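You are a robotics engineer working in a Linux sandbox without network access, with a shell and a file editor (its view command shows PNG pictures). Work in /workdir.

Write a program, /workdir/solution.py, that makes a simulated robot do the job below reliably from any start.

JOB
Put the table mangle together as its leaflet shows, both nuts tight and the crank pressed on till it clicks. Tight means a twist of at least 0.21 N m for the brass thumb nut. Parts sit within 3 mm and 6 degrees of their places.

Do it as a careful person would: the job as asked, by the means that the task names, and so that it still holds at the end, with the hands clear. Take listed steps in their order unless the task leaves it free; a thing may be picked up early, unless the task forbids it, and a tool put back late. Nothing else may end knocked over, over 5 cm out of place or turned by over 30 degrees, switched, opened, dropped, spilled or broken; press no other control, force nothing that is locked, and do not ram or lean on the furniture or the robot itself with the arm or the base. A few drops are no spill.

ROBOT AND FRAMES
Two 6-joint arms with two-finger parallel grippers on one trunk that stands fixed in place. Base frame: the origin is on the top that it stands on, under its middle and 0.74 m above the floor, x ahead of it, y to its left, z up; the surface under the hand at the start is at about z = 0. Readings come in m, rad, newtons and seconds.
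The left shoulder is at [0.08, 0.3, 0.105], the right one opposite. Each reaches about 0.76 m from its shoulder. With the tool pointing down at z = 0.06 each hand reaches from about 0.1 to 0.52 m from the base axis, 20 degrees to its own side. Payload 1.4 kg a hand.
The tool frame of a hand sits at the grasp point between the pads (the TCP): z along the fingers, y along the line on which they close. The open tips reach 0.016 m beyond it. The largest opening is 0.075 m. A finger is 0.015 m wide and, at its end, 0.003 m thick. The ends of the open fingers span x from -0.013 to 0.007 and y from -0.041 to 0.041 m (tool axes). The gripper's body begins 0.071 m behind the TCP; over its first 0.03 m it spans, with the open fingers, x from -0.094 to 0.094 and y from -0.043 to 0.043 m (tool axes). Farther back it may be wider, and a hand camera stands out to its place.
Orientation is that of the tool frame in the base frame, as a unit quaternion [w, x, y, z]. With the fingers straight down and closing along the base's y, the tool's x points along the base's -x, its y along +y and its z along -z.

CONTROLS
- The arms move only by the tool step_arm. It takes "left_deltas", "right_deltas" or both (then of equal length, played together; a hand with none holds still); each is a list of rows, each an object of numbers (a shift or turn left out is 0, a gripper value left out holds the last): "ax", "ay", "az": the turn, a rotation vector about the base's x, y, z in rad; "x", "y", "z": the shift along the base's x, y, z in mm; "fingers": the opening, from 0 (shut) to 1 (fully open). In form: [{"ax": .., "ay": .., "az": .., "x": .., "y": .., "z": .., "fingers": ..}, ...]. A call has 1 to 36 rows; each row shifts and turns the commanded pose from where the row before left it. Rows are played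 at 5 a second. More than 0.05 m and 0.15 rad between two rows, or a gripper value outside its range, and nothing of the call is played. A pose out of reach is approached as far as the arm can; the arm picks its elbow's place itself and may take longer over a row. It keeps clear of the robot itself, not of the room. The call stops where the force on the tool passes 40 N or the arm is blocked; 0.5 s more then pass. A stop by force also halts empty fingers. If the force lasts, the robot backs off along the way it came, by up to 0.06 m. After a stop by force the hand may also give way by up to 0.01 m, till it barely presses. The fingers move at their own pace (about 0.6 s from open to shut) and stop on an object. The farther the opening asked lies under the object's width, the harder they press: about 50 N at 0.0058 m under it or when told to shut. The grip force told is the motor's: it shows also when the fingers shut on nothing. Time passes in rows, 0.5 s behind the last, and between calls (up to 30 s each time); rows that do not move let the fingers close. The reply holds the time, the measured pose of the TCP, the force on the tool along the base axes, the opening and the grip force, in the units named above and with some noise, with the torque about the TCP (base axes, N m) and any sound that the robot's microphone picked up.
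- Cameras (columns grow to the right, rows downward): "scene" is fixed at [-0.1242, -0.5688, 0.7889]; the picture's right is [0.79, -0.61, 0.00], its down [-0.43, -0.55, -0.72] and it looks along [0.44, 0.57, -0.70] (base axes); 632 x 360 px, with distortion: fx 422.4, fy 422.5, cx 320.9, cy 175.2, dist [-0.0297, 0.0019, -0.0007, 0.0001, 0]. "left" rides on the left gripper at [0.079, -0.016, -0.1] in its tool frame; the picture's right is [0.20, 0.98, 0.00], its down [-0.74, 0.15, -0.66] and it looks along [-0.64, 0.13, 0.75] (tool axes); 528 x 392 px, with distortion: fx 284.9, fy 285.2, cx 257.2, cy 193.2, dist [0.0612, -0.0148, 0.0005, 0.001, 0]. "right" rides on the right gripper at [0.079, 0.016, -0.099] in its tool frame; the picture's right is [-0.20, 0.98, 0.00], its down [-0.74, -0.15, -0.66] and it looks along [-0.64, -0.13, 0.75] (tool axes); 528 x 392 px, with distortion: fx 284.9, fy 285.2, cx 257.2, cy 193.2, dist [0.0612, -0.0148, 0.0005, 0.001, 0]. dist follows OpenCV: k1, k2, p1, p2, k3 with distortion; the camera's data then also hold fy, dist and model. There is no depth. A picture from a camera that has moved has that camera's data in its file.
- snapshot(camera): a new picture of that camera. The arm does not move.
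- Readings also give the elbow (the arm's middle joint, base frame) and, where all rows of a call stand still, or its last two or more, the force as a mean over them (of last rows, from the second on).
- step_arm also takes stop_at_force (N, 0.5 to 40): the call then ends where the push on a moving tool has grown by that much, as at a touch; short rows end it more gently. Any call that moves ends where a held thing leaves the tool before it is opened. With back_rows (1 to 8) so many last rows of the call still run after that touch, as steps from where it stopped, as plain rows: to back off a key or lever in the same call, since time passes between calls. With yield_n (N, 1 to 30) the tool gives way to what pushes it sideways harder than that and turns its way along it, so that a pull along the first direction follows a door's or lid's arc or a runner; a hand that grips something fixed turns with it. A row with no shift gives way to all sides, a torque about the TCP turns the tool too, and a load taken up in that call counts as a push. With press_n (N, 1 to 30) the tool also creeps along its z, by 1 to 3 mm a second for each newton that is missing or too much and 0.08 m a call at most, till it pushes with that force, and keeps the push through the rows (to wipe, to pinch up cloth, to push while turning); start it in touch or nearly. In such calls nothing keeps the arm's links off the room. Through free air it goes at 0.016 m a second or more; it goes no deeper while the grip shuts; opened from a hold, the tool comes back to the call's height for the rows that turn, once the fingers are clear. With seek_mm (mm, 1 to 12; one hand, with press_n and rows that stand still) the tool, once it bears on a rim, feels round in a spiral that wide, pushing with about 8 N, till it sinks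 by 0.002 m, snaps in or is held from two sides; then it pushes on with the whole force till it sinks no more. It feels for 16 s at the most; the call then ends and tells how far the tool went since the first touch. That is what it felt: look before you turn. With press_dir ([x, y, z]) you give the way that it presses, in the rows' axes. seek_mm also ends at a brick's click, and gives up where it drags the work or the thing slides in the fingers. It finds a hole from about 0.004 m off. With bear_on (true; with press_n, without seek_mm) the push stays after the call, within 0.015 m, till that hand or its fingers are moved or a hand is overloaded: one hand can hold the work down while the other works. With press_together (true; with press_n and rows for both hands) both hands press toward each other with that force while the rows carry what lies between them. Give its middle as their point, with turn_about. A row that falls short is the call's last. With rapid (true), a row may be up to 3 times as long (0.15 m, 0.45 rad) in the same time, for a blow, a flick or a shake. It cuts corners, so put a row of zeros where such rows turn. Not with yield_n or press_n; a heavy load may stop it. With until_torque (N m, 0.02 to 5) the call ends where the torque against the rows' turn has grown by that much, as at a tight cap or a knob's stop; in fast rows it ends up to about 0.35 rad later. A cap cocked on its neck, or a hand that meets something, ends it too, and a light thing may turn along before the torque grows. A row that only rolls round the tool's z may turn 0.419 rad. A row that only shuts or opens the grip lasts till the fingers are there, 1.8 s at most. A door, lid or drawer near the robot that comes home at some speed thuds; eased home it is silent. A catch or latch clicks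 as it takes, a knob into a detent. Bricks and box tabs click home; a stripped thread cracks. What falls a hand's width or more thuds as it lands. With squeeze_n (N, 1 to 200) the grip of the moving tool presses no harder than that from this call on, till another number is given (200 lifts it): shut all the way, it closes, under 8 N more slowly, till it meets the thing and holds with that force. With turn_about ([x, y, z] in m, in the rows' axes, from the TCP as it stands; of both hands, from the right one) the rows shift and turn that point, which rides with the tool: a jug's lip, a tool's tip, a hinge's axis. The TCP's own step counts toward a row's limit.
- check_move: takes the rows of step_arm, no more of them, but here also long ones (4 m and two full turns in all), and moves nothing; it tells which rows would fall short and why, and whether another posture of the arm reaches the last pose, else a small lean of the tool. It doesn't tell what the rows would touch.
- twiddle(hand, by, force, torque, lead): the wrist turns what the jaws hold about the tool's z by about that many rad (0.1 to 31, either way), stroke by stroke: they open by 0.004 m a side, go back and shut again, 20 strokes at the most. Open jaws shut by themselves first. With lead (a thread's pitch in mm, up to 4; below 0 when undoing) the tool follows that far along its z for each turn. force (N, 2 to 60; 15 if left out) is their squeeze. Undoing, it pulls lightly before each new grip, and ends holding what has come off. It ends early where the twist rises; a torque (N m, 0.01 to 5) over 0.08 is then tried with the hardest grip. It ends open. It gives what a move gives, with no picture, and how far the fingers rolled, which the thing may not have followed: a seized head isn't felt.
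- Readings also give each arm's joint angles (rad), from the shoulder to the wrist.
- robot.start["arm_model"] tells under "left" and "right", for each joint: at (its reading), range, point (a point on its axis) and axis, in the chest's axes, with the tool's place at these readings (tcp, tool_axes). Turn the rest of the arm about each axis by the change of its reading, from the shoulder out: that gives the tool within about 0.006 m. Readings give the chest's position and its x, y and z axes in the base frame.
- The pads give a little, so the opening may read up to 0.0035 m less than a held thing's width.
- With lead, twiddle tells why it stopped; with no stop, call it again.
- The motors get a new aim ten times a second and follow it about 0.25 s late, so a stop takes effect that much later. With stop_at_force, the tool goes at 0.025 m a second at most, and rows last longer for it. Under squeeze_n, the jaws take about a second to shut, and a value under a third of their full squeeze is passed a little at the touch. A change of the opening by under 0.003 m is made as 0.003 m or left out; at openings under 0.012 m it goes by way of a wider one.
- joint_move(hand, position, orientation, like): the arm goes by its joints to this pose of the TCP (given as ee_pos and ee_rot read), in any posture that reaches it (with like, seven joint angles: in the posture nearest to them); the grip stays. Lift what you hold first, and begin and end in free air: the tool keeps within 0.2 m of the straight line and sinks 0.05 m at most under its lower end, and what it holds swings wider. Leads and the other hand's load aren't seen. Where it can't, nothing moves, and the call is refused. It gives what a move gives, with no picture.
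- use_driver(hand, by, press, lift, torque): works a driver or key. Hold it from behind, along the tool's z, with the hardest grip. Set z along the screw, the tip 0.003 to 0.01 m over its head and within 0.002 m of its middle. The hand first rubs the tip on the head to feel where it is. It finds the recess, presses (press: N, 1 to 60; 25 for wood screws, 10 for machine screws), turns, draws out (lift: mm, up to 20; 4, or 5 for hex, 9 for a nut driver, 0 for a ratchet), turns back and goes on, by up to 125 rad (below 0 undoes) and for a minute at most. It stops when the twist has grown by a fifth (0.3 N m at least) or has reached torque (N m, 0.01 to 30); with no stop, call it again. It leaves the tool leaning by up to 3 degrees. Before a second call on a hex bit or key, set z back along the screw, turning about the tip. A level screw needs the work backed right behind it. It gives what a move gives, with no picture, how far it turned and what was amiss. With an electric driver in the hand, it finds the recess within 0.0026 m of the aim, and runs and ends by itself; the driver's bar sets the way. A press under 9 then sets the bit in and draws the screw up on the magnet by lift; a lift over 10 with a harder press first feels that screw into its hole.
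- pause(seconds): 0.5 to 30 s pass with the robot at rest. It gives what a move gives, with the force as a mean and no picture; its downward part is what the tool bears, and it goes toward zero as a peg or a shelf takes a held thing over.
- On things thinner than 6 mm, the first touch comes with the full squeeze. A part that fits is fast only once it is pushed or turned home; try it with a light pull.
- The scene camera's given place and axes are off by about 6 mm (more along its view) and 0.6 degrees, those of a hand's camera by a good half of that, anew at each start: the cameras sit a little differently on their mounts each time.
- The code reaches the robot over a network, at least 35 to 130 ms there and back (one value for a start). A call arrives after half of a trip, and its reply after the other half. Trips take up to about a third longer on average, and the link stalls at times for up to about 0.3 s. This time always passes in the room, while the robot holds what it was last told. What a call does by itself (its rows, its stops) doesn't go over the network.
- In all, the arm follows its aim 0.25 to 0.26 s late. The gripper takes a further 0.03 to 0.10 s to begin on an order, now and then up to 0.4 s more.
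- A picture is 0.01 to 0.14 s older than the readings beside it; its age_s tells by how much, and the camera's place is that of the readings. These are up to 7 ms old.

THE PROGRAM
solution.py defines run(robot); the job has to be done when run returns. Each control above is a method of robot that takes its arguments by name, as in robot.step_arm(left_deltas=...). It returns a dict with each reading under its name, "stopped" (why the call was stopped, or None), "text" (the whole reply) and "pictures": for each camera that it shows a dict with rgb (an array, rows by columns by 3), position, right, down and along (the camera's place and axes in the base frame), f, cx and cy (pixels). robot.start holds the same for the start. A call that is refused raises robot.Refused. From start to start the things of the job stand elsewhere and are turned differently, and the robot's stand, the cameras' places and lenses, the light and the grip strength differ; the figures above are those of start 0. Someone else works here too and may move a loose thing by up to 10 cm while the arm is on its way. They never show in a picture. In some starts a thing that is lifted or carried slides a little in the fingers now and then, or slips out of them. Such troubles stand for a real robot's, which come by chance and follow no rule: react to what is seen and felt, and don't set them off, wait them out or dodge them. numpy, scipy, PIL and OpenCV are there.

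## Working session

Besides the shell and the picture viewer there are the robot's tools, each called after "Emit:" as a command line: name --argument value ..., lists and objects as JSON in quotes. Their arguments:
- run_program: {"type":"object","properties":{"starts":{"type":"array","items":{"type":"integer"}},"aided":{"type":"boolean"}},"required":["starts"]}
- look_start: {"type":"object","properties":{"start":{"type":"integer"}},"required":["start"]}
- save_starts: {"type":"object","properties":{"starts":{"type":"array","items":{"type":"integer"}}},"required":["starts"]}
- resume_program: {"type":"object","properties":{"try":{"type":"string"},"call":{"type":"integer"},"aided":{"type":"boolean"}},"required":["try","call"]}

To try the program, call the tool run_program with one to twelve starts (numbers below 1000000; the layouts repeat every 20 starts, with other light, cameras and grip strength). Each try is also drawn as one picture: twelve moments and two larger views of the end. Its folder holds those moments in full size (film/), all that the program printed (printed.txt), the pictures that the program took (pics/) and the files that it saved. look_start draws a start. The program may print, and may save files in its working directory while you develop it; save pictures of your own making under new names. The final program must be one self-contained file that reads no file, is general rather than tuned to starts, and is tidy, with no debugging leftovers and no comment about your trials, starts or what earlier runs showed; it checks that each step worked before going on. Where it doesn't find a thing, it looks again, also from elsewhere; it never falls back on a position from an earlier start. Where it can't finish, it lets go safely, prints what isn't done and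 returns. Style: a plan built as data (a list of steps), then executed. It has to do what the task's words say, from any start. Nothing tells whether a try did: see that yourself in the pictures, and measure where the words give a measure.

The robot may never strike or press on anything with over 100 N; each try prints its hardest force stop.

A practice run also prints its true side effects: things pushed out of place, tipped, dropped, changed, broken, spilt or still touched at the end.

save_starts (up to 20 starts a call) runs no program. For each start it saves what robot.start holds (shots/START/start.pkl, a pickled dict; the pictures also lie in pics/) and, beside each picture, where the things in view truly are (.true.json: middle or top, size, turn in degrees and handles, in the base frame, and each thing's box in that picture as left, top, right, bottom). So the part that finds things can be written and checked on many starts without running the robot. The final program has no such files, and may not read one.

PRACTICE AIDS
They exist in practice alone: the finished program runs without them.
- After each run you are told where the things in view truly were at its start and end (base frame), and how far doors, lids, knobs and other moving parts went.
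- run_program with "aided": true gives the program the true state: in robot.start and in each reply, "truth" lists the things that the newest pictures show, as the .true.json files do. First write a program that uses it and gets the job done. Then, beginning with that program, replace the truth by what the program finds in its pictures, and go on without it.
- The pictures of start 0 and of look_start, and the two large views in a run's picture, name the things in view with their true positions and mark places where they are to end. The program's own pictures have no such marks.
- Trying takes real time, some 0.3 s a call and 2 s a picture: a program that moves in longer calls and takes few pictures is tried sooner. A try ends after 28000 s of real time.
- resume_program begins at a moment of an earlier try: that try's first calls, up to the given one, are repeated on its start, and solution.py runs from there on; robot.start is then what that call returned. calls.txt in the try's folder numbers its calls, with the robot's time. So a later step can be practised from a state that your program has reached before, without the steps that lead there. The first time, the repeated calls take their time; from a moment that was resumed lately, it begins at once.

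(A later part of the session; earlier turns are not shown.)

```bash
cd /workdir; cat src/75_finding.py
```

```text
# ----------------------------------------------------------------------------
# Finding parts
# ----------------------------------------------------------------------------

UNKNOWN = 0.3
LEVELS = (PILLAR_TOP + 10, SHELF_TOP + 8, BASE_TOP, 6.0)
LOOKALIKES = {BEARINGS: NUTS, NUTS: BEARINGS, WOOD_ROLLERS: BOARDS, BOARDS: WOOD_ROLLERS}
CONVINCING, LESS_CLEAR = 0.9, {FRAMES: 0.7, RUBBER_ROLLERS: 0.72, CRANKS: 0.75}
Sighting = namedtuple("Sighting", "worth kind pose")
Picture = namedtuple("Picture", "shot camera others")


def leaflet_zone(frame):
    """The space behind and to the left of the frame where the leaflet leans on its stand."""
    outline = ((85, 0), (175, 300), (400, 0), (400, 300))
    return Hull([(frame[0, 3] + x, frame[1, 3] + y, z) for x, z in outline for y in (200, 750)], "")


def within_reach(points):
    spans = [np.linalg.norm(points[..., :2] - arm_base(hand)[:2, 3], axis=-1) for hand in SIDE]
    nearest = np.minimum(*spans)
    return (nearest > 55) & (nearest < 620) & (points[..., 0] > 15) & (points[..., 0] < 620)


@lru_cache(maxsize=None)
def probes(kind, rest):
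    """Points on a lying part that show its colour, and points in the air just round it."""
    solid, pose, generator = kind.solid, kind.rests[rest], np.random.default_rng(0)
    coloured = [piece.distance(solid.surface) for piece in solid.pieces if piece.colour not in ("steel", "hole", "handle")]
    inside = generator.choice(solid.surface[np.min(coloured, 0) < 0.1], 90)
    gap = np.clip(0.12 * kind.size, 5, 14)
    cloud = generator.uniform(solid.corners.min(0) - 2 * gap, solid.corners.max(0) + 2 * gap, (20000, 3))
    halo = cloud[(np.abs(solid.distance(cloud) - gap) < 0.3 * gap) & (apply(pose, cloud)[:, 2] > 0)]
    return apply(pose, inside), apply(pose, generator.choice(halo, 130))


def match_colour(shot, camera, evidence, kind, rest, seeds):
    """The pose near some seeds in which a lying part best fills a patch of colour; also how full and how clearly."""
    generator, (inside, halo) = np.random.default_rng(0), probes(kind, rest)
    x, y, z = np.vstack([inside, halo]).T
    scatter = np.array([0.12 * kind.size, 0.12 * kind.size, 0, 0.3])
    places = np.c_[generator.choice(seeds, 600), generator.uniform(-math.pi, math.pi, 600)]
    places += scatter * generator.normal(size=places.shape)
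    for _ in range(6):
        cos, sin = np.cos(places[:, 3:]), np.sin(places[:, 3:])
        points = places[:, None, :3] + np.stack([cos * x - sin * y, sin * x + cos * y, 0 * cos + z], -1)
        values = sample(evidence, shot.project(apply(inverse(camera), points)))
        full = values[:, :len(inside)].mean(1)
        contrast = full - values[:, len(inside):].mean(1)
        order = np.argsort(-contrast - 0.3 * full)[:12]
        best, scatter = places[order], 0.6 * scatter
        places = np.vstack([best, np.repeat(best, 15, 0) + scatter * generator.normal(size=(180, 4))])
    return shift(*best[0, :3]) @ turn(Z, best[0, 3]) @ kind.rests[rest], full[order[0]], contrast[order[0]]


def slant(kind):
    """The covariance, round a level pose, of a part that may lean on something."""
    return Part(kind).wobble(np.r_[3, 3, 3, 1.2 / np.sqrt(kind.solid.spans)])


def credit(picture, kind, pose, fit):
    """The share of a part's edges that a fit has found, lessened where little of the part shows."""
    seen = apply(inverse(picture.camera) @ pose, kind.load)
    shown = (picture.shot.shows(seen) & unblocked(picture.others, seen)).mean()
    return fit.support * min(1.0, fit.count / (25 + kind.size / 3), shown / (0.8 if kind.size < 250 else 0.6))


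def try_level(picture, kind, pose):
    """Fit a lying part to the edges near a guess; returns the share of its edges found and the better pose."""
    (shot, camera, others), middle = picture, shift(*apply(pose, kind.middle))
    tilt, rise = (2.5, 7) if kind is FRAMES else (0.7, min(2.5, kind.size / 60))
    sigma = sigmas((2 + kind.size / 40, 2 + kind.size / 40, rise), (tilt, tilt, 2 + 200 / kind.size))

    def moved(values):
        return middle @ motion(values) @ inverse(middle) @ pose

    fit = fit_edges(shot, lambda v: [(kind.solid, inverse(camera) @ moved(v))], np.diag(sigma ** 2), others)
    ray = middle[:3, 3] + fit.values[:3] - camera[:3, 3]
    better = moved(np.r_[fit.values[:3] - ray * fit.values[2] / min(ray[2], -60), 0, 0, fit.values[5]])
    return credit(picture, kind, better, fit), better


def try_leaning(picture, kind, pose):
    """The same for a part that may lean on something."""
    fit = best_fit(picture.shot, kind.solid, inverse(picture.camera) @ pose, slant(kind), picture.others, 0.65)
    better = pose @ motion(fit.values)
    return credit(picture, kind, better, fit), better


def try_both_ways(attempt, picture, kind, pose):
    """The same for a part that may also lie the other way round; in doubt it faces as it is to be fitted."""
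    support, better = attempt(picture, kind, pose)
    pivot = shift(*(kind.solid.pieces[0].corners.mean(0) if kind in ROLLERS else kind.middle))
    twin = better @ pivot @ turn(pose[2, :3], math.pi) @ inverse(pivot)
    if apart(kind.nearest(twin, better), better)[1] < 0.3:
        return support, better
    return max([attempt(picture, kind, each) for each in (better, twin)], key=lambda tried: tried[0] + 0.02 * tried[1][0, 0])


def try_all_round(pictures, kind, pose):
    """The same for several pictures, which correct the pose one after the other."""
    noise = Part(kind).wobble(sigmas(1.2, 0.6))
    doubt, credits = 0.2 * slant(kind) + 3 * noise, []
    for picture in pictures * 2:
        seen = inverse(picture.camera) @ pose
        fit = fit_edges(picture.shot, lambda v: [(kind.solid, seen @ motion(v))], doubt + noise, picture.others)
        pose, doubt = pose @ motion(fit.values), np.linalg.inv(np.linalg.inv(doubt + noise) + 0.1 * fit.information)
        credits.append(credit(picture, kind, pose, fit))
    return np.mean(credits[len(pictures):]), pose


class Finder(Station):
    """Looks the table over for parts whose places are not known."""

    def __init__(self, robot, kinds):
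        super().__init__(robot, kinds)
        self.ground = Ground(Shot(robot.start["pictures"]["scene"], on_hand=False))
        self.rest = Body("roller rest", REST, np.eye(4))
        self.finds, self.mirages, self.unseen = [], [], np.ones(Ground.cells.shape[:2])
        self.leads = {part.kind: 0 * self.unseen for part in (self.frame, *self.parts)}

    def lead(self, kind, point, scatter, weight):
        """Note a reason to look for a kind of part round a point."""
        self.leads[kind] = np.maximum(self.leads.get(kind, 0), weight * nearness(point, scatter))

    def miss(self, part):
        """A part is not where it was thought to be, though probably not far from there."""
        self.things = [thing for thing in self.things if thing is not part]
        self.unseen = np.maximum(self.unseen, nearness(part.middle, 90))
        self.lead(part.kind, part.middle, 70, 6)
        part.in_the_open, part.upset = False, True

    def evidence(self, shot, colour, known):
        """How much each pixel speaks for a new thing of a colour, given the colours of the known things in view."""
        masked = (known != "") & ~np.isin(known, list({"green", "wood"} - {colour}))
        masked = cv2.dilate(cv2.resize(masked.astype(np.uint8), shot.size, interpolation=cv2.INTER_NEAREST), np.ones((7, 7)))
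        return np.where((masked > 0) | (shot.margin < 3), np.float32(UNKNOWN), shot.mask(colour))

    def floor_under(self, kind, eye, ray):
        """The height of what a part that shows along a ray would lie on."""
        for level in LEVELS if kind.size < 100 else ():
            point = eye + ray * (level + kind.size / 3 - eye[2]) / ray[2]
            below = np.array([*point[:2], level - 0.3])
            if level < eye[2] and any(thing.solid.distance(apply(inverse(thing.placed()), below)) < 0 for thing in self.things):
                return level
        if kind in ROLLERS and self.rest not in self.things:
            return CRADLE_Z - 22
        return 0.0 if kind is FRAMES else 2.0

    def guesses(self, shot, camera, evidence, kind, near):
        """Poses in which a kind of part would explain a patch of its colour, each with a bonus."""
        solid = cv2.morphologyEx((evidence > 0.5).astype(np.uint8), cv2.MORPH_OPEN, np.ones((3, 3)))
        count, labels = cv2.connectedComponents(cv2.dilate(solid, np.ones((3, 3))))
        eye, extents = camera[:3, 3], np.sort(kind.solid.extents)
        for label in range(1, count):
            pixels = np.argwhere((labels == label) & (solid > 0))[:, ::-1]
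            rays = shot.rays(pixels[::len(pixels) // 200 + 1]) @ camera[:3, :3].T
            rays = rays[rays[:, 2] < -0.3]
            if not len(rays):
                continue
            floor = self.floor_under(kind, eye, rays.mean(0))
            seeds = eye + rays * (floor + min(extents[0] / 2, 22) - eye[2]) / rays[:, 2:]
            seeds[:, 2] = floor
            seeds = seeds[near(seeds)]
            distance = np.linalg.norm(seeds.mean(0) - eye) if len(seeds) else np.inf
            share = len(pixels) * (distance / shot.focal[0]) ** 2 / (extents[1] * extents[2])
            if distance > 800 or not 0.08 < share < 8:
                continue
            if kind.colour in ("metal", "red") and 0.2 < share < 3:
                self.lead(kind, seeds.mean(0), 35, 12)
            if distance > 520 and kind.size < 100:
                continue
            matches = [match_colour(shot, camera, evidence, kind, rest, seeds) for rest in range(len(kind.rests))]
            for rest, (pose, full, contrast) in enumerate(matches):
                self.matched(kind, rest, pose, full, contrast)
                if full > 0.5 and contrast > max(0.15, 0.7 * max(match[2] for match in matches)):
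                    middle = shift(*apply(pose, kind.middle))
                    for angle in (0, math.pi / 2) if kind in (BEARINGS, BLOCKS) else (0,):
                        yield middle @ turn(Z, angle) @ inverse(middle) @ pose, 0.5 * contrast + 0.06 * (rest == 0)

    def cradles(self):
        """The poses that a roller can have on the rest."""
        return [self.rest.placed() @ shift(side * CRADLE_X, 0, CRADLE_Z) for side in BOTH if self.rest in self.things]

    def clashes(self, kind, pose):
        """Would a part in this pose lie within a known thing?"""
        points, middle = apply(pose, kind.load), apply(pose, kind.middle)
        depths = [thing.solid.distance(apply(inverse(thing.placed()), points)) for thing in self.things if thing is not self.rest]
        return any((depth < 0).mean() > 0.2 for depth in depths) or self.zones[0].distance(middle) < -20

    def refuted(self, kind, pose):
        """Has a closer look failed to show such a part here?"""
        return any(other is kind and np.linalg.norm(apply(pose, kind.middle) - point) < 15 for other, point in self.mirages)

    def picture(self, arm, shot, without=None):
        return Picture(shot, arm.camera.placed(), self.in_sight(arm, without))

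    def candidates(self, picture, kind, near, expected=(), upset=False):
        """The poses that a picture allows for a kind of part, rated."""
        shot, camera, others = picture
        grid = np.stack(np.meshgrid(np.arange(2, shot.size[0], 4), np.arange(2, shot.size[1], 4)), -1)
        known = cast_all(others, shot.rays(grid.reshape(-1, 2)))[1].reshape(grid.shape[:2])
        guesses = list(self.guesses(shot, camera, self.evidence(shot, kind.colour, known), kind, near))
        guesses += [(pose, 0.42) for pose in self.cradles() if kind in ROLLERS and near(pose[:3, 3])]
        for pose, bonus in guesses + [(pose, 0.43) for pose in expected]:
            for attempt in (try_level, try_leaning)[:1 + (upset and bonus > 0.15)] if not self.clashes(kind, pose) else ():
                support, better = try_both_ways(attempt, picture, kind, pose)
                self.tried(kind, better, support, bonus)
                if support > FRAME_FIT:
                    yield Sighting(support + bonus + 0.08 * upset - 0.15 * self.refuted(kind, better), kind, better)

    def sightings(self, picture, parts, near=within_reach, expected=()):
        """The poses in which a picture shows some parts, best first; a part that looks alike may win instead."""
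        kinds, found = [part.kind for part in parts], []
        for kind in dict.fromkeys([*kinds, *(LOOKALIKES.get(kind, kind) for kind in kinds)]):
            upset = any(part.upset for part in parts if part.kind is kind)
            for sighting in self.candidates(picture, kind, near, expected if kind in kinds else (), upset):
                if sighting.worth > LESS_CLEAR.get(kind, CONVINCING):
                    found.append(sighting)
                elif sighting.worth > 0.72 and not self.refuted(kind, sighting.pose):
                    self.lead(kind, apply(sighting.pose, kind.middle), 35, 12)
        chosen = []
        for sighting in sorted(found, key=lambda sighting: -sighting.worth):
            points = apply(sighting.pose, sighting.kind.load)
            gaps = [other.kind.solid.distance(apply(inverse(other.pose), points)) for other in chosen]
            if all(gap.min() > -1.5 and (gap < 0.7).mean() < 0.3 for gap in gaps):
                chosen.append(sighting)
        return [sighting for sighting in chosen if sighting.kind in kinds]

    def agreed_poses(self, pictures, part, near):
        """The pose of an upset part that several pictures agree on best, if there is one."""
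        kind, tried = part.kind, []
        for picture in pictures:
            found = sorted(self.candidates(picture, kind, near, [part.placed()], True), key=lambda sighting: -sighting.worth)
            tried += [try_all_round(pictures, kind, sighting.pose) for sighting in found[:5]]
        for support, pose in tried: self.tried(kind, pose, support, -1)
        return [pose for support, pose in sorted(tried, key=lambda each: -each[0])[:1] if support > FRAME_FIT]

    def find_rest(self, arm, shot):
        """Make out the rest under the rubber roller, with the wooden one beside it."""
        for roller in [thing.placed() for thing in self.things if thing.solid is RUBBER_ROLLER]:
            guesses = [shift(*roller[:2, 3]) @ turn(Z, heading(roller) + angle) @ shift(-CRADLE_X) for angle in (0, math.pi)]
            support, pose = max((try_level(self.picture(arm, shot), LADEN_RESTS, guess) for guess in guesses),
                                key=lambda tried: tried[0])
            self.tried(LADEN_RESTS, pose, support, 0)
            if support > REST_FIT:
                self.rest.local = pose
                self.things.append(self.rest)

    def adopt(self, arm, shot, part, pose):
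        """Take a sighting for a part, if measuring it bears that out."""
        sigma = sigmas((15, 15, 0.05), (0.02, 0.02, 4)) if part is self.frame else sigmas((3, 3, 2.2), (0.4, 0.4, 3))
        self.suppose(part, None, pose, sigma)
        self.belief.widen(part, 0.02 * part.upset * slant(part.kind))
        if self.measure(arm, shot, part):
            self.things.append(part)
            self.finds.append((part.kind, part.middle))
            self.belief.widen(part, 0.04 * part.straying())

    def chances(self, parts):
        """Where some missing parts may yet be: on what is not bare table, by leads and near parts of their size."""
        if self.frame in parts:
            return self.unseen * nearness(400 * X, 170)
        weights = np.where(self.ground.bare, 0.12, 1.0) * nearness(self.frame.middle, 380)
        for thing in self.things:
            weights[thing.solid.distance(apply(inverse(thing.placed()), Ground.cells)) < 25] *= 0.2
        for small in {part.kind.size < 100 for part in parts}:
            company = [nearness(point, 120) for kind, point in self.finds if (kind.size < 100) == small]
            weights += 1.5 * np.max([0 * weights, *company], 0) * np.where(self.ground.bare, 0.3, 1.0)
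        return self.unseen * (weights + sum(self.leads[kind] for kind in {part.kind for part in parts}))

    def scan(self, weights, reach):
        """Take a camera to where it sees the most of the weighted cells, and note them as seen; returns its arm."""
        cells = Ground.cells.reshape(-1, 3) + 10 * Z
        points = DICE.choice(cells, 300, p=weights.ravel() / weights.sum())
        spans = cdist(points, points)
        heavy = (spans < 0.25 * reach).sum(1).argmax()
        arm = self.nearer_arm(points[heavy] + DICE.normal(0, 130, 3))
        targets = [points[heavy], *DICE.choice(points[spans[heavy] < 0.4 * reach], 4)]
        joints = np.vstack([viewpoints(arm, target, (0.6 * reach, 0.8 * reach)) for target in targets])

        def quality(rays):
            distance = np.linalg.norm(rays, axis=-1)
            return np.clip((rays[..., 2] / distance - 0.4) / 0.3, 0, 1) / (1 + (distance / reach) ** 6)

        def worth(_, eyes, shown):
            return 12 * (shown * quality(eyes[:, None] - points)).mean(1)

        self.park(self.other(arm))
        self.take_view(arm, DICE.permutation(joints)[:1500], points, worth, self.things)
        camera = arm.camera.placed()
        seen = apply(inverse(camera), cells)
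        shown = unhidden(arm.name, seen) & unblocked(self.in_sight(arm), seen)
        spared = np.where(np.linalg.norm(cells - points[heavy], axis=1) < 0.25 * reach, 0.8, 1.0)
        self.unseen *= (spared * (1 - 0.8 * shown * quality(camera[:3, 3] - cells))).reshape(weights.shape)
        return arm

    def nearer_arm(self, point):
        return self.arms["left" if point[1] > 0 else "right"]

    def search(self, parts, views, reach=420.0):
        """Look from one place after another till the parts are found; tells whether all of them were."""
        for _ in range(views):
            weights = self.chances([part for part in parts if part not in self.things])
            arm = self.scan(weights * within_reach(Ground.cells) * (self.zones[0].distance(Ground.cells) > 0), reach)
            shot = self.snapshot(arm)
            if self.frame in self.things:
                self.measure(arm, shot, self.frame)
            for first in (True, False):
                missing = [part for part in parts if part not in self.things and (part.kind is RUBBER_ROLLERS) == first]
                for sighting in self.sightings(self.picture(arm, shot), missing) if missing else ():
                    for part in [part for part in missing if part.kind is sighting.kind and part not in self.things][:1]:
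                        self.adopt(arm, shot, part, sighting.pose)
                if first and self.rest not in self.things:
                    self.find_rest(arm, shot)
            if all(part in self.things for part in parts):
                return True
        return False

    def fold_arms(self):
        """Raise the hands up and back from wherever they are, and find how the cameras sit."""
        for arm in self.arms.values():
            if arm.placed()[2, 3] < STUD_TOP + 60:
                lifts = arm.joints + np.array([(0, -0.2, -0.1, 0, 0, 0), (0, -0.45, -0.1, -0.1, 0, 0)])
                self.play(arm, joint_path(arm, arm.joints, [*lifts, PARKED[arm.name]]))
            self.calibrate_camera(arm)

    def find_frame(self):
        """Look for the frame from high above the near part of the table."""
        self.zones = [box((500, 900), (-900, 900), (0, 400), ""), box((220, 900), (-900, 900), (60, STUD_TOP + 20), "")]
        if not self.search([self.frame], 14, reach=600):
            raise Trouble("the frame is not to be seen")
        if math.cos(heading(self.frame.local)) < 0:
            self.suppose(self.frame, None, self.frame.local @ turn(Z, math.pi), sigmas((10, 10, 0.05), (0.02, 0.02, 2)))
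        self.zones, self.finds, self.unseen = [leaflet_zone(self.frame.local)], [], np.ones_like(self.unseen)

    def survey(self):
        self.search(self.parts, 16)

    def close_look(self, part, taken):
        """A picture of a part from above, in a posture unlike those taken before; also the arm that took it."""
        nearer = self.nearer_arm(part.middle)
        for arm in (nearer, self.other(nearer)):
            self.park(self.other(arm))
            if self.view(arm, part, taken[arm.name], overhead=True):
                break
        taken[arm.name].append(arm.joints)
        shot = self.snapshot(arm)
        self.measure(arm, shot, self.frame)
        return self.picture(arm, shot, part), arm

    def locate(self, part):
        """Make sure from close by where and how a loose part lies, and search for it if it is gone."""
        taken = {hand: [] for hand in SIDE}

        def near(points):
            return np.linalg.norm(points - middle, axis=-1) < (30 + part.kind.size / 2 if part.upset else 150)

        for _ in range(5):
            if part not in self.things and not self.search([part], 14):
                part.upset = True
                break
            middle = part.middle
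            pictures, arms = zip(*[self.close_look(part, taken) for _ in range(3 if part.upset else 1)])
            self.things.remove(part)
            if part.upset:
                poses = self.agreed_poses(pictures, part, near)
            else:
                poses = [sighting.pose for sighting in self.sightings(pictures[0], [part], near, [part.placed()])]
            if poses:
                self.adopt(arms[-1], pictures[-1].shot, part, poses[0])
            if part not in self.things:
                self.mirages.append((part.kind, middle))
                self.miss(part)
            elif np.linalg.norm(part.middle - middle) < 20:
                return
            else:
                part.in_the_open = False
        self.mirages.clear()
        raise Trouble(f"the {part.name} is not to be found")
```

```bash
cd /workdir; cat src/80_handling.py src/90_plan.py
```

```text
# ----------------------------------------------------------------------------
# Handling parts
# ----------------------------------------------------------------------------

SLIDING = sigmas((1.5, 0.1, 1.5), (0.2, 2.5, 0.2))
RETREAT = shift(z=-45)
Errand = namedtuple("Errand", "part seat hand index")
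PECKS = [(0, 0), (0, 0), (1, 0), (-1, 0), (0, 1), (0, -1), (1, 1), (-1, -1), (1, -1), (-1, 1)]


def seated_doubt(seat):
    return sigmas(0.7 + 2.8 * np.abs(seat.out), (2, 2 + 6 * abs(seat.out[1]), 2))


def sits(part, seat):
    """Is a part as near to its seat as the eye can tell? It cannot be too deep, and a crank may swing."""
    home = part.kind.nearest(seat.pose, part.local)
    off = apply(part.local, part.kind.middle) - apply(home, part.kind.middle)
    if part.kind is CRANKS:
        return (part.local - home)[:3, 3] @ seat.out < 9 and part.local[1, 1] > math.cos(12 * DEG)
    return off @ seat.out < 3.2 and np.linalg.norm(np.cross(off, seat.out)) < 3.2 and apart(part.local, home)[1] < 6.5 * DEG


class Fitter(Finder):
    """Picks parts up, passes them on and puts them into their seats."""

    def __init__(self, robot, kinds):
        super().__init__(robot, kinds)
        self.errand, self.uneven = None, []

    def pick(self, part, hold):
        arm, grasp, kind = hold.arm, hold.grasp, part.kind
        self.park(self.other(arm))
        self.travel(arm, hold.joints[-1], grasp.width + OPENING)

        def tool(height):
            return shift(z=height) @ kind.nearest(part.placed(), hold.pose) @ grasp.tool

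        arm.escape = arm.placed()
        for height in (22, 3, 0):
            seen = self.look(arm, part)
            distance, angle = apart(tool(0), hold.pose @ grasp.tool)
            if (not seen and height > 0) or distance > 10 or angle > 15 * DEG:
                raise Trouble(f"the {part.name} is not where it was")
            self.straight(arm, tool(height))
        if self.settle(arm, tool(0), 0.7) > 3:
            raise Trouble(f"the fingers do not get round the {part.name}")
        part.in_the_open = False
        part.local = kind.nearest(part.placed(), hold.pose)
        self.grip(arm, part, grasp)
        self.shift_weight(arm, kind.weight)
        self.straight(arm, shift(z=LIFT) @ arm.placed(), 5)
        arm.escape = None
        self.check_load(arm)

    def grip(self, arm, part, grasp):
        """Shut the fingers on a part, which turns and moves into the middle between the pads."""
        self.set_fingers(arm, 0, squeeze_n=part.kind.squeeze)
        if not -4.5 < arm.gap - grasp.width < 2.5:
            self.set_fingers(arm, max(arm.gap + 6, grasp.width + OPENING))
            raise Trouble(f"the fingers did not close on the {part.name} as they should")
        off = as_motion(relative(arm, part) @ grasp.tool) * (1, 0, 1, 0, 1, 0)
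        self.suppose(part, arm, motion(off) @ inverse(grasp.tool), sigmas((1.5, 0.25, 1.5), (0.6, 3, 0.6)))
        arm.load, arm.grasp, part.upset = part, grasp, False

    def shift_weight(self, arm, weight):
        """Take a load's weight on or off, without moving the tool."""
        point, change = apply(arm.load.local, arm.load.kind.middle), weight - arm.weight
        arm.bear(weight, point)
        if abs(change) > 1:
            leads = np.outer(np.linspace(-0.75, 0, 4), arm.lead(arm.joints, change * Z, point))
            self.play(arm, [arm.joints] * 4, free=False, leads=leads)

    def check_load(self, arm):
        if arm.gap < arm.grasp.width - 5:
            raise Dropped(f"the {arm.load.name} has slipped out")
        self.belief.widen(arm.load, arm.load.wobble(SLIDING))
        self.look(arm, arm.load)

    def release(self, arm, parent, pose, sigma, opening=7):
        self.shift_weight(arm, 0)
        part, arm.load = arm.load, None
        self.set_fingers(arm, arm.gap + opening)
        self.suppose(part, parent, pose, sigma)

    def seating(self, hold, seat, distance):
        """The tool's pose that has the held part at a distance from its seat, leaning no more than it must."""
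        arm, frame = hold.arm, self.frame.placed()
        chosen, most, onward = seat.attitudes[hold.attitude]
        grip = inverse(frame @ chosen) @ hold.pose
        grip = arm.load.kind.nearest(np.eye(4), grip) @ inverse(arm.load.local)
        ahead = frame @ shift(*distance * seat.out)
        for pose, cost, _ in seat.attitudes:
            if cost < most and not len(onward):
                joints = arm.solve(ahead @ pose @ grip)
                if arm.room(joints) > 0.025 and self.space(arm).clearance(joints, arm.gap) > 1.5:
                    return ahead @ pose @ grip
        return ahead @ chosen @ grip

    def work_in(self, arm, tool, out):
        """Push the tool toward a pose, circling once if it sticks; tells how far it is still short of it."""
        u, v = across(out)
        self.straight(arm, tool, 2, free=False)
        self.note('work', arm, tool)
        if (arm.placed() - tool)[:3, 3] @ out > 3:
            angles = np.linspace(0, 4 * math.pi, 17)[1:]
            steps = [3.5 * math.sin(angle / 4) * (math.cos(angle) * u + math.sin(angle) * v) for angle in angles]
            self.play(arm, arm.solve(np.array([shift(*step) @ tool for step in steps])), free=False)
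            self.note('work', arm, tool)
        return (arm.placed() - tool)[:3, 3] @ out

    def enter(self, hold, seat):
        """Bring the held part into its seat; returns the arms that have it in sight."""
        arm, part, out = hold.arm, hold.arm.load, self.frame.placed()[:3, :3] @ seat.out
        self.travel(arm, arm.solve(self.seating(hold, seat, seat.hover)))
        arm.escape = arm.placed()
        self.check_load(arm)
        high = min(seat.entry + 12, seat.hover)
        self.straight(arm, self.seating(hold, seat, high))
        self.look(arm, part)
        tools = [self.seating(hold, seat, distance) for distance in spread(seat.release, seat.hover, 35)]
        onward = [shift(*self.frame.placed()[:3, :3] @ step) @ tools[0] for step in seat.attitudes[hold.attitude].onward]
        coming = arm.solve(np.array([*tools, *onward, *(tool @ RETREAT for tool in onward[-1:])]))
        coming = coming[np.isfinite(coming).all(1)]
        watchers = [arm, self.other(arm)] if self.view(self.other(arm), part, coming=coming) else [arm]
        bumps = 0
        for aside in PECKS:
            if arm.room(arm.solve(self.seating(hold, seat, seat.entry))) < 0.01:
                raise Trouble(f"the {part.name} has turned too far in the fingers")
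            for distance in (high, seat.entry + 5):
                self.straight(arm, self.seating(hold, seat, distance))
                for watcher in watchers:
                    self.look(watcher, part)
            offset = shift(*seat.play * np.dot(aside, across(out)))
            above = offset @ self.seating(hold, seat, seat.entry + 3)
            self.straight(arm, above)
            self.settle(arm, above, 0.7, 3, out)
            self.note('above', arm, above)
            if (arm.placed() - above)[:3, 3] @ out > 6:
                bumps += 1
                if bumps > 1:
                    break
                self.belief.widen(part, part.straying())
                continue
            for distance in spread(seat.entry - 6, min(seat.release, seat.entry - 6), 12):
                short = self.work_in(arm, offset @ self.seating(hold, seat, distance), out)
                if short > 3:
                    break
            if distance + short < seat.enough + 1:
                return watchers
            self.belief.widen(part, part.wobble(SLIDING))
        raise Trouble(f"the {part.name} does not go in")

    def let_down(self, arm, seat):
        """Lower a crank that is on its shaft by the handle, which turns between the pads, till it hangs."""
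        frame, start = self.frame.placed(), arm.placed()
        angle = as_motion(inverse(seat.pose) @ relative(self.frame, arm.load))[4]
        arc = np.array([apply(frame @ seat.pose @ turn(Y, step), HANDLE) for step in spread(angle, 0, 4 * DEG)])
        tools = np.array([shift(*step) @ start for step in arc - arc[0] + 2 * frame[:3, 1]])
        self.set_fingers(arm, 0, squeeze_n=6)
        self.play(arm, arm.solve(tools), free=False)
        self.note('down', arm, tools[-1])

    def insert(self, hold, seat):
        """Put the held part into its seat and let go; tells whether it was then seen."""
        arm, part = hold.arm, hold.arm.load
        self.clicks = 0
        watchers = self.enter(hold, seat)
        for watcher in watchers:
            self.look(watcher, part)
        self.save_rel('in', part)
        if len(seat.attitudes[hold.attitude].onward):
            self.let_down(arm, seat)
            away = arm.placed() @ RETREAT
        else:
            away = self.seating(hold, seat, max(seat.hover, seat.release + 30))
            away = away if arm.room(arm.solve(away)) > 0.02 else self.seating(hold, seat, seat.hover)
        self.release(arm, self.frame, part.kind.nearest(seat.pose, relative(self.frame, part)), seated_doubt(seat))
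        part.seat = seat
        self.straight(arm, away)
        arm.escape = None
        return any([self.look(watcher, part) for watcher in watchers])

    def confirm(self, part, seen):
        """Make sure by eye that a part sits in its seat; one that does not counts as loose again."""
        seat, taken, amiss = part.seat, {hand: [] for hand in SIDE}, []
        nearer = self.nearer_arm(apply(self.frame.placed(), seat.pose[:3, 3]) - 0.5 * self.frame.local[:3, 3])
        for arm in (None, nearer, self.other(nearer), nearer, self.other(nearer)):
            if arm is not None:
                self.suppose(part, self.frame, part.kind.nearest(seat.pose, part.local), seated_doubt(seat))
                self.park(self.other(arm))
                seen = self.inspect(arm, part, taken[arm.name])
                taken[arm.name].append(arm.joints)
            self.save_rel('seat %s' % seen, part)
            if seen and sits(part, seat):
                self.suppose(part, self.frame, part.kind.nearest(seat.pose, part.local), sigmas(0.7, 1))
                return
            if seen:
                amiss.append(part.placed())
            if len(amiss) == 3:
                break
        part.seat, part.upset = None, True
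        self.suppose(part, None, amiss[-1] if amiss else part.placed(), sigmas(2, 3))
        if not amiss:
            self.miss(part)
        raise Trouble(f"the {part.name} does not sit in its place")

    def put_down(self, arm, hold):
        part = arm.load

        def tool(height):
            return shift(z=height) @ hold.pose @ inverse(part.local)

        self.travel(arm, arm.solve(tool(LIFT)))
        arm.escape = arm.placed()
        self.check_load(arm)
        self.straight(arm, tool(10))
        self.settle(arm, tool(8), 0.8, 3)
        self.straight(arm, tool(-2), 2, free=False)
        if (arm.placed() - tool(0))[2, 3] > 5.5:
            self.uneven.append(apply(hold.pose, part.kind.middle))
            raise Trouble(f"there is something under the {part.name}")
        self.release(arm, None, hold.pose, sigmas((1.5, 1.5, 0.4), (0.2, 0.2, 2)), 12)
        self.straight(arm, shift(z=LIFT) @ arm.placed())
        arm.escape, part.in_the_open = None, True
        self.look(arm, part)

    def holder(self, part):
        """The number of the arm that holds a part and that of the grasp most like the present one, or None."""
        for hand, arm in enumerate(self.arms.values()):
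            if arm.load is part:
                gaps = np.array([apart(tool, inverse(part.local)) for tool in part.kind.tools])
                return hand, int((gaps @ (1, 40)).argmin())
        return None

    def plan_moves(self, part, seat):
        """The first pair of holds on a part's cheapest way to its seat, and whether that pair gets it there."""
        kind, count, held = part.kind, len(part.kind.grasps), self.holder(part)
        spaces = [self.space(arm, (part,), parked=True) for arm in self.arms.values()]
        grasps = [dict(enumerate(kind.grasps)) for _ in spaces]
        handy = {index: grasp for index, grasp in enumerate(kind.grasps) if part.in_the_open or not grasp.swivels}
        picks = [{} if held else lifting_holds(space, kind, handy, part.placed()) for space in spaces]
        if held:
            picks[held[0]][held[1]] = Hold(0.0, part.parent, None, None, None)
            grasps[held[0]][held[1]] = part.parent.grasp._replace(tool=inverse(part.local))
        places = [seating_holds(space, kind, each, self.frame.placed(), seat) for space, each in zip(spaces, grasps)]
        first, last = (np.concatenate([hold_costs(kind, found) for found in ends]) + part.setbacks.ravel()
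                       for ends in (picks, places))
        cost, chain, stops = cheapest_chain(first, [], last)
        if cost > (UNFIT - 1 if kind in ROLLERS else 1.5):
            poses, between = self.resting_places(part, spaces[0])
            checked = {}
            while True:
                cost, chain, stops = cheapest_chain(first, between, last)
                open_ends = {(stop, link // count) for k, stop in enumerate(stops) for link in chain[k:k + 2]} - set(checked)
                if not open_ends:
                    break
                for stop, hand in open_ends:
                    row = between[stop, hand * count:(hand + 1) * count]
                    likely = {index: grasps[hand][index] for index in np.flatnonzero(row < UNFIT)}
                    checked[stop, hand] = lifting_holds(spaces[hand], kind, likely, poses[stop])
                    row[:] = np.maximum(row, hold_costs(kind, checked[stop, hand]))
        if cost >= UNFIT:
            self.errand = Errand(part, seat, *held) if held else None
            raise Trouble(f"no way to bring the {part.name} to its place")
        hand, index = divmod(chain[0], count)
        self.planned(cost, chain, stops, count, stops and poses, picks[hand][index], places[chain[-1] // count][chain[-1] % count])
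        self.errand = Errand(part, seat, hand, index)
        return picks[hand][index], (checked[stops[0], hand] if stops else places[hand])[index], not stops

    def resting_places(self, part, space):
        """Poses in which a part can be put down to be taken anew, and the rough cost of each grasp there."""
        kind, spots = part.kind, self.free_spots()
        if kind in ROLLERS:
            turned = np.array([pose @ shift(z=-22) for pose in self.cradles() if not self.clashes(kind, pose)]).reshape(-1, 4, 4)
            return turned @ kind.rests[0], np.hstack([rough_costs(arm, kind, kind.rests[0], turned) for arm in self.arms.values()])
        upright = part.parent is None and kind.rests[0][2, :3] @ part.placed()[2, :3] > 0.9
        poses, costs = [], []
        for rest in kind.rests[:1 if upright else 3]:
            turned = np.array([shift(*spot) @ turn(Z, angle) for spot in spots for angle in kind.headings(rest, 22.5)])
            points = apply(turned @ rest, kind.load)
            free = space.tree.query(points + 22 * Z, distance_upper_bound=30)[0].min(1) > 18
            if kind.size > 50:
                free &= (self.ground.flat_at(points) | (turned[:, 2, 3:] > 1)).all(1)
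            poses += list(turned[free] @ rest)
            detours = np.linalg.norm(turned[free, :3, 3] - part.middle, axis=1, keepdims=True) / 3000
            costs.append(detours + np.hstack([rough_costs(arm, kind, rest, turned[free]) for arm in self.arms.values()]))
        return poses, np.vstack(costs)

    def free_spots(self):
        """Points on the bare table, the roller rest and the frame's base where a small thing can stand."""
        spots = [*self.ground.spots(), apply(self.frame.placed(), BASE_TOP * Z)]
        if self.rest in self.things:
            spots += list(apply(self.rest.placed(), [(0, y, 6) for y in (-60, 0, 60)]))
        return [spot for spot in spots if all(np.linalg.norm(spot[:2] - point[:2]) > 30 for point in self.uneven)]

    def bring(self, part, seat):
        """Get a part into a hand that can put it into its seat; returns the hold there."""
        if self.holder(part) is None:
            self.locate(part)
        for _ in range(10):
            pick, place, final = self.plan_moves(part, seat)
            if pick.arm.load is None:
                self.pick(part, pick)
            elif final:
                return place
            else:
                self.put_down(pick.arm, place)
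                self.errand = None
        raise Trouble("too many moves")

    def fit(self, kind, seat):
        """Put a part of a kind into a seat."""
        def fitness(part):
            span = np.linalg.norm(part.middle - apply(self.frame.placed(), seat.pose[:3, 3]))
            return part.seat is not seat, self.holder(part) is None, part.tries // 2, part not in self.things, span

        part = min((part for part in self.parts if part.kind is kind and part.seat in (None, seat)), key=fitness)
        part.tries += 1
        self.confirm(part, part.seat is None and self.insert(self.bring(part, seat), seat))
        self.errand = None

    def recover(self, dropped):
        """After a trouble: take stock of what the hands hold, and back them out into free air."""
        for arm in self.arms.values():
            part = arm.load
            if part is not None and (dropped or arm.gap < arm.grasp.width - 5):
                arm.load = None
                arm.bear(0.0, np.zeros(3))
                self.lose(part)
                self.set_fingers(arm, arm.grasp.width + 6)
            if arm.escape is not None:
                escape, arm.escape = arm.escape, None
                if arm.load is None and arm.gap > 3:
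                    self.set_fingers(arm, arm.gap + 5)
                self.straight(arm, escape, free=False)
            self.unwedge(arm)
        if self.errand is not None:
            part, _, hand, index = self.errand
            gaps = np.array([apart(tool, part.kind.tools[index]) for tool in part.kind.tools])
            part.setbacks[hand] += 0.35 * np.exp(-gaps @ (0.1, 5))
            if self.holder(part) and part.setbacks[hand, index] > 0.6:
                self.set_aside(part.parent)

    def unwedge(self, arm):
        """Raise a hand that has no room to move off in."""
        space, raised = self.space(arm), shift(z=25) @ arm.placed()
        if space.clearance(arm.joints, arm.gap, arm.burden) < 2 and arm.room(arm.solve(raised)) > 0.02:
            before, after = space.clearance(np.array([arm.joints, arm.solve(raised)]), arm.gap)
            if after >= min(before, 5):
                self.straight(arm, raised, 4, free=False)

    def lose(self, part):
        """A part has fallen: into its seat if it was right over it, else to somewhere below."""
        pose, seat = relative(self.frame, part), self.errand.seat
        if np.linalg.norm(np.cross((pose - seat.pose)[:3, 3], seat.out)) < 8:
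            self.suppose(part, self.frame, part.kind.nearest(seat.pose, pose), seated_doubt(seat))
            part.seat = seat
        else:
            self.suppose(part, None, part.placed(), sigmas(20, 20))
            self.miss(part)

    def set_aside(self, arm):
        """Put down what a hand holds, wherever there is room."""
        part, (hand, index) = arm.load, self.holder(arm.load)
        space, grasps = self.space(arm), {index: arm.grasp._replace(tool=inverse(part.local))}
        poses, costs = self.resting_places(part, space)
        for stop in np.argsort(costs[:, hand * len(part.kind.grasps) + index])[:20]:
            for hold in lifting_holds(space, part.kind, grasps, poses[stop]).values():
                return self.put_down(arm, hold)
        raise Trouble(f"no room to put the {part.name} down")

    def withdraw(self):
        """Empty the hands and take them away from the work."""
        for arm in self.arms.values():
            if arm.load is not None:
                self.set_aside(arm)
        for arm in self.arms.values():
            with suppress(Blocked):
                self.park(arm)
        for arm in self.arms.values():
            self.park(arm)


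# ----------------------------------------------------------------------------
# The plan
# ----------------------------------------------------------------------------

ATTEMPTS = 10
RIGHT, LEFT, FRONT, REAR = -1, 1, -1, 1
Step = namedtuple("Step", "title action arguments", defaults=((),))


def fitting(title, kind, seat):
    return Step("fit the " + title, Assembler.fit, (kind, seat))


def build_plan():
    """The steps in the leaflet's order."""
    nuts, crank = {"right": nut_seat(RIGHT), "left": nut_seat(LEFT)}, crank_seat()
    return [
        Step("fold the arms back", Assembler.fold_arms),
        Step("find the frame", Assembler.find_frame),
        Step("take the measure of the arms", Assembler.calibrate_arms),
        Step("find the parts", Assembler.survey),
        fitting("right bearing", BEARINGS, bearing_seat(RIGHT)),
        fitting("left bearing", BEARINGS, bearing_seat(LEFT)),
        fitting("wooden roller", WOOD_ROLLERS, roller_seat(WOOD_Z)),
        fitting("rubber roller", RUBBER_ROLLERS, roller_seat(RUBBER_Z)),
        fitting("right pressure block", BLOCKS, block_seat(RIGHT)),
        fitting("left pressure block", BLOCKS, block_seat(LEFT)),
        fitting("right spring", SPRINGS, spring_seat(RIGHT)),
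        fitting("left spring", SPRINGS, spring_seat(LEFT)),
        fitting("top beam", BEAMS, beam_seat()),
        *[fitting(side + " nut", NUTS, seat) for side, seat in nuts.items()],
        *[Step(f"tighten the {side} nut", Assembler.tighten, (seat,)) for side, seat in nuts.items()],
        fitting("front feed board", BOARDS, board_seat(FRONT)),
        fitting("rear feed board", BOARDS, board_seat(REAR)),
        fitting("crank", CRANKS, crank),
        Step("press the crank on", Assembler.press_crank, (crank,)),
    ]


def carry_out(assembler, step):
    """Try a step till it has worked; tells whether it did."""
    dropped = None
    for _ in range(ATTEMPTS):
        try:
            if dropped is not None:
                assembler.recover(dropped)
            step.action(assembler, *step.arguments)
            return True
        except (Trouble, ValueError, np.linalg.LinAlgError) as trouble:
            print(f"{step.title}: {trouble}")
            dropped = isinstance(trouble, Dropped)
    with suppress(Trouble):
        assembler.recover(dropped)
    return False


def run(robot):
    plan = build_plan()
    assembler = Assembler(robot, [step.arguments[0] for step in plan if step.action is Assembler.fit])
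    while plan and carry_out(assembler, plan[0]):
        plan.pop(0)
    carry_out(assembler, Step("take the hands away", Assembler.withdraw))
    print("Not done: " + "; ".join(step.title for step in plan) if plan else "The mangle is put together.")
```

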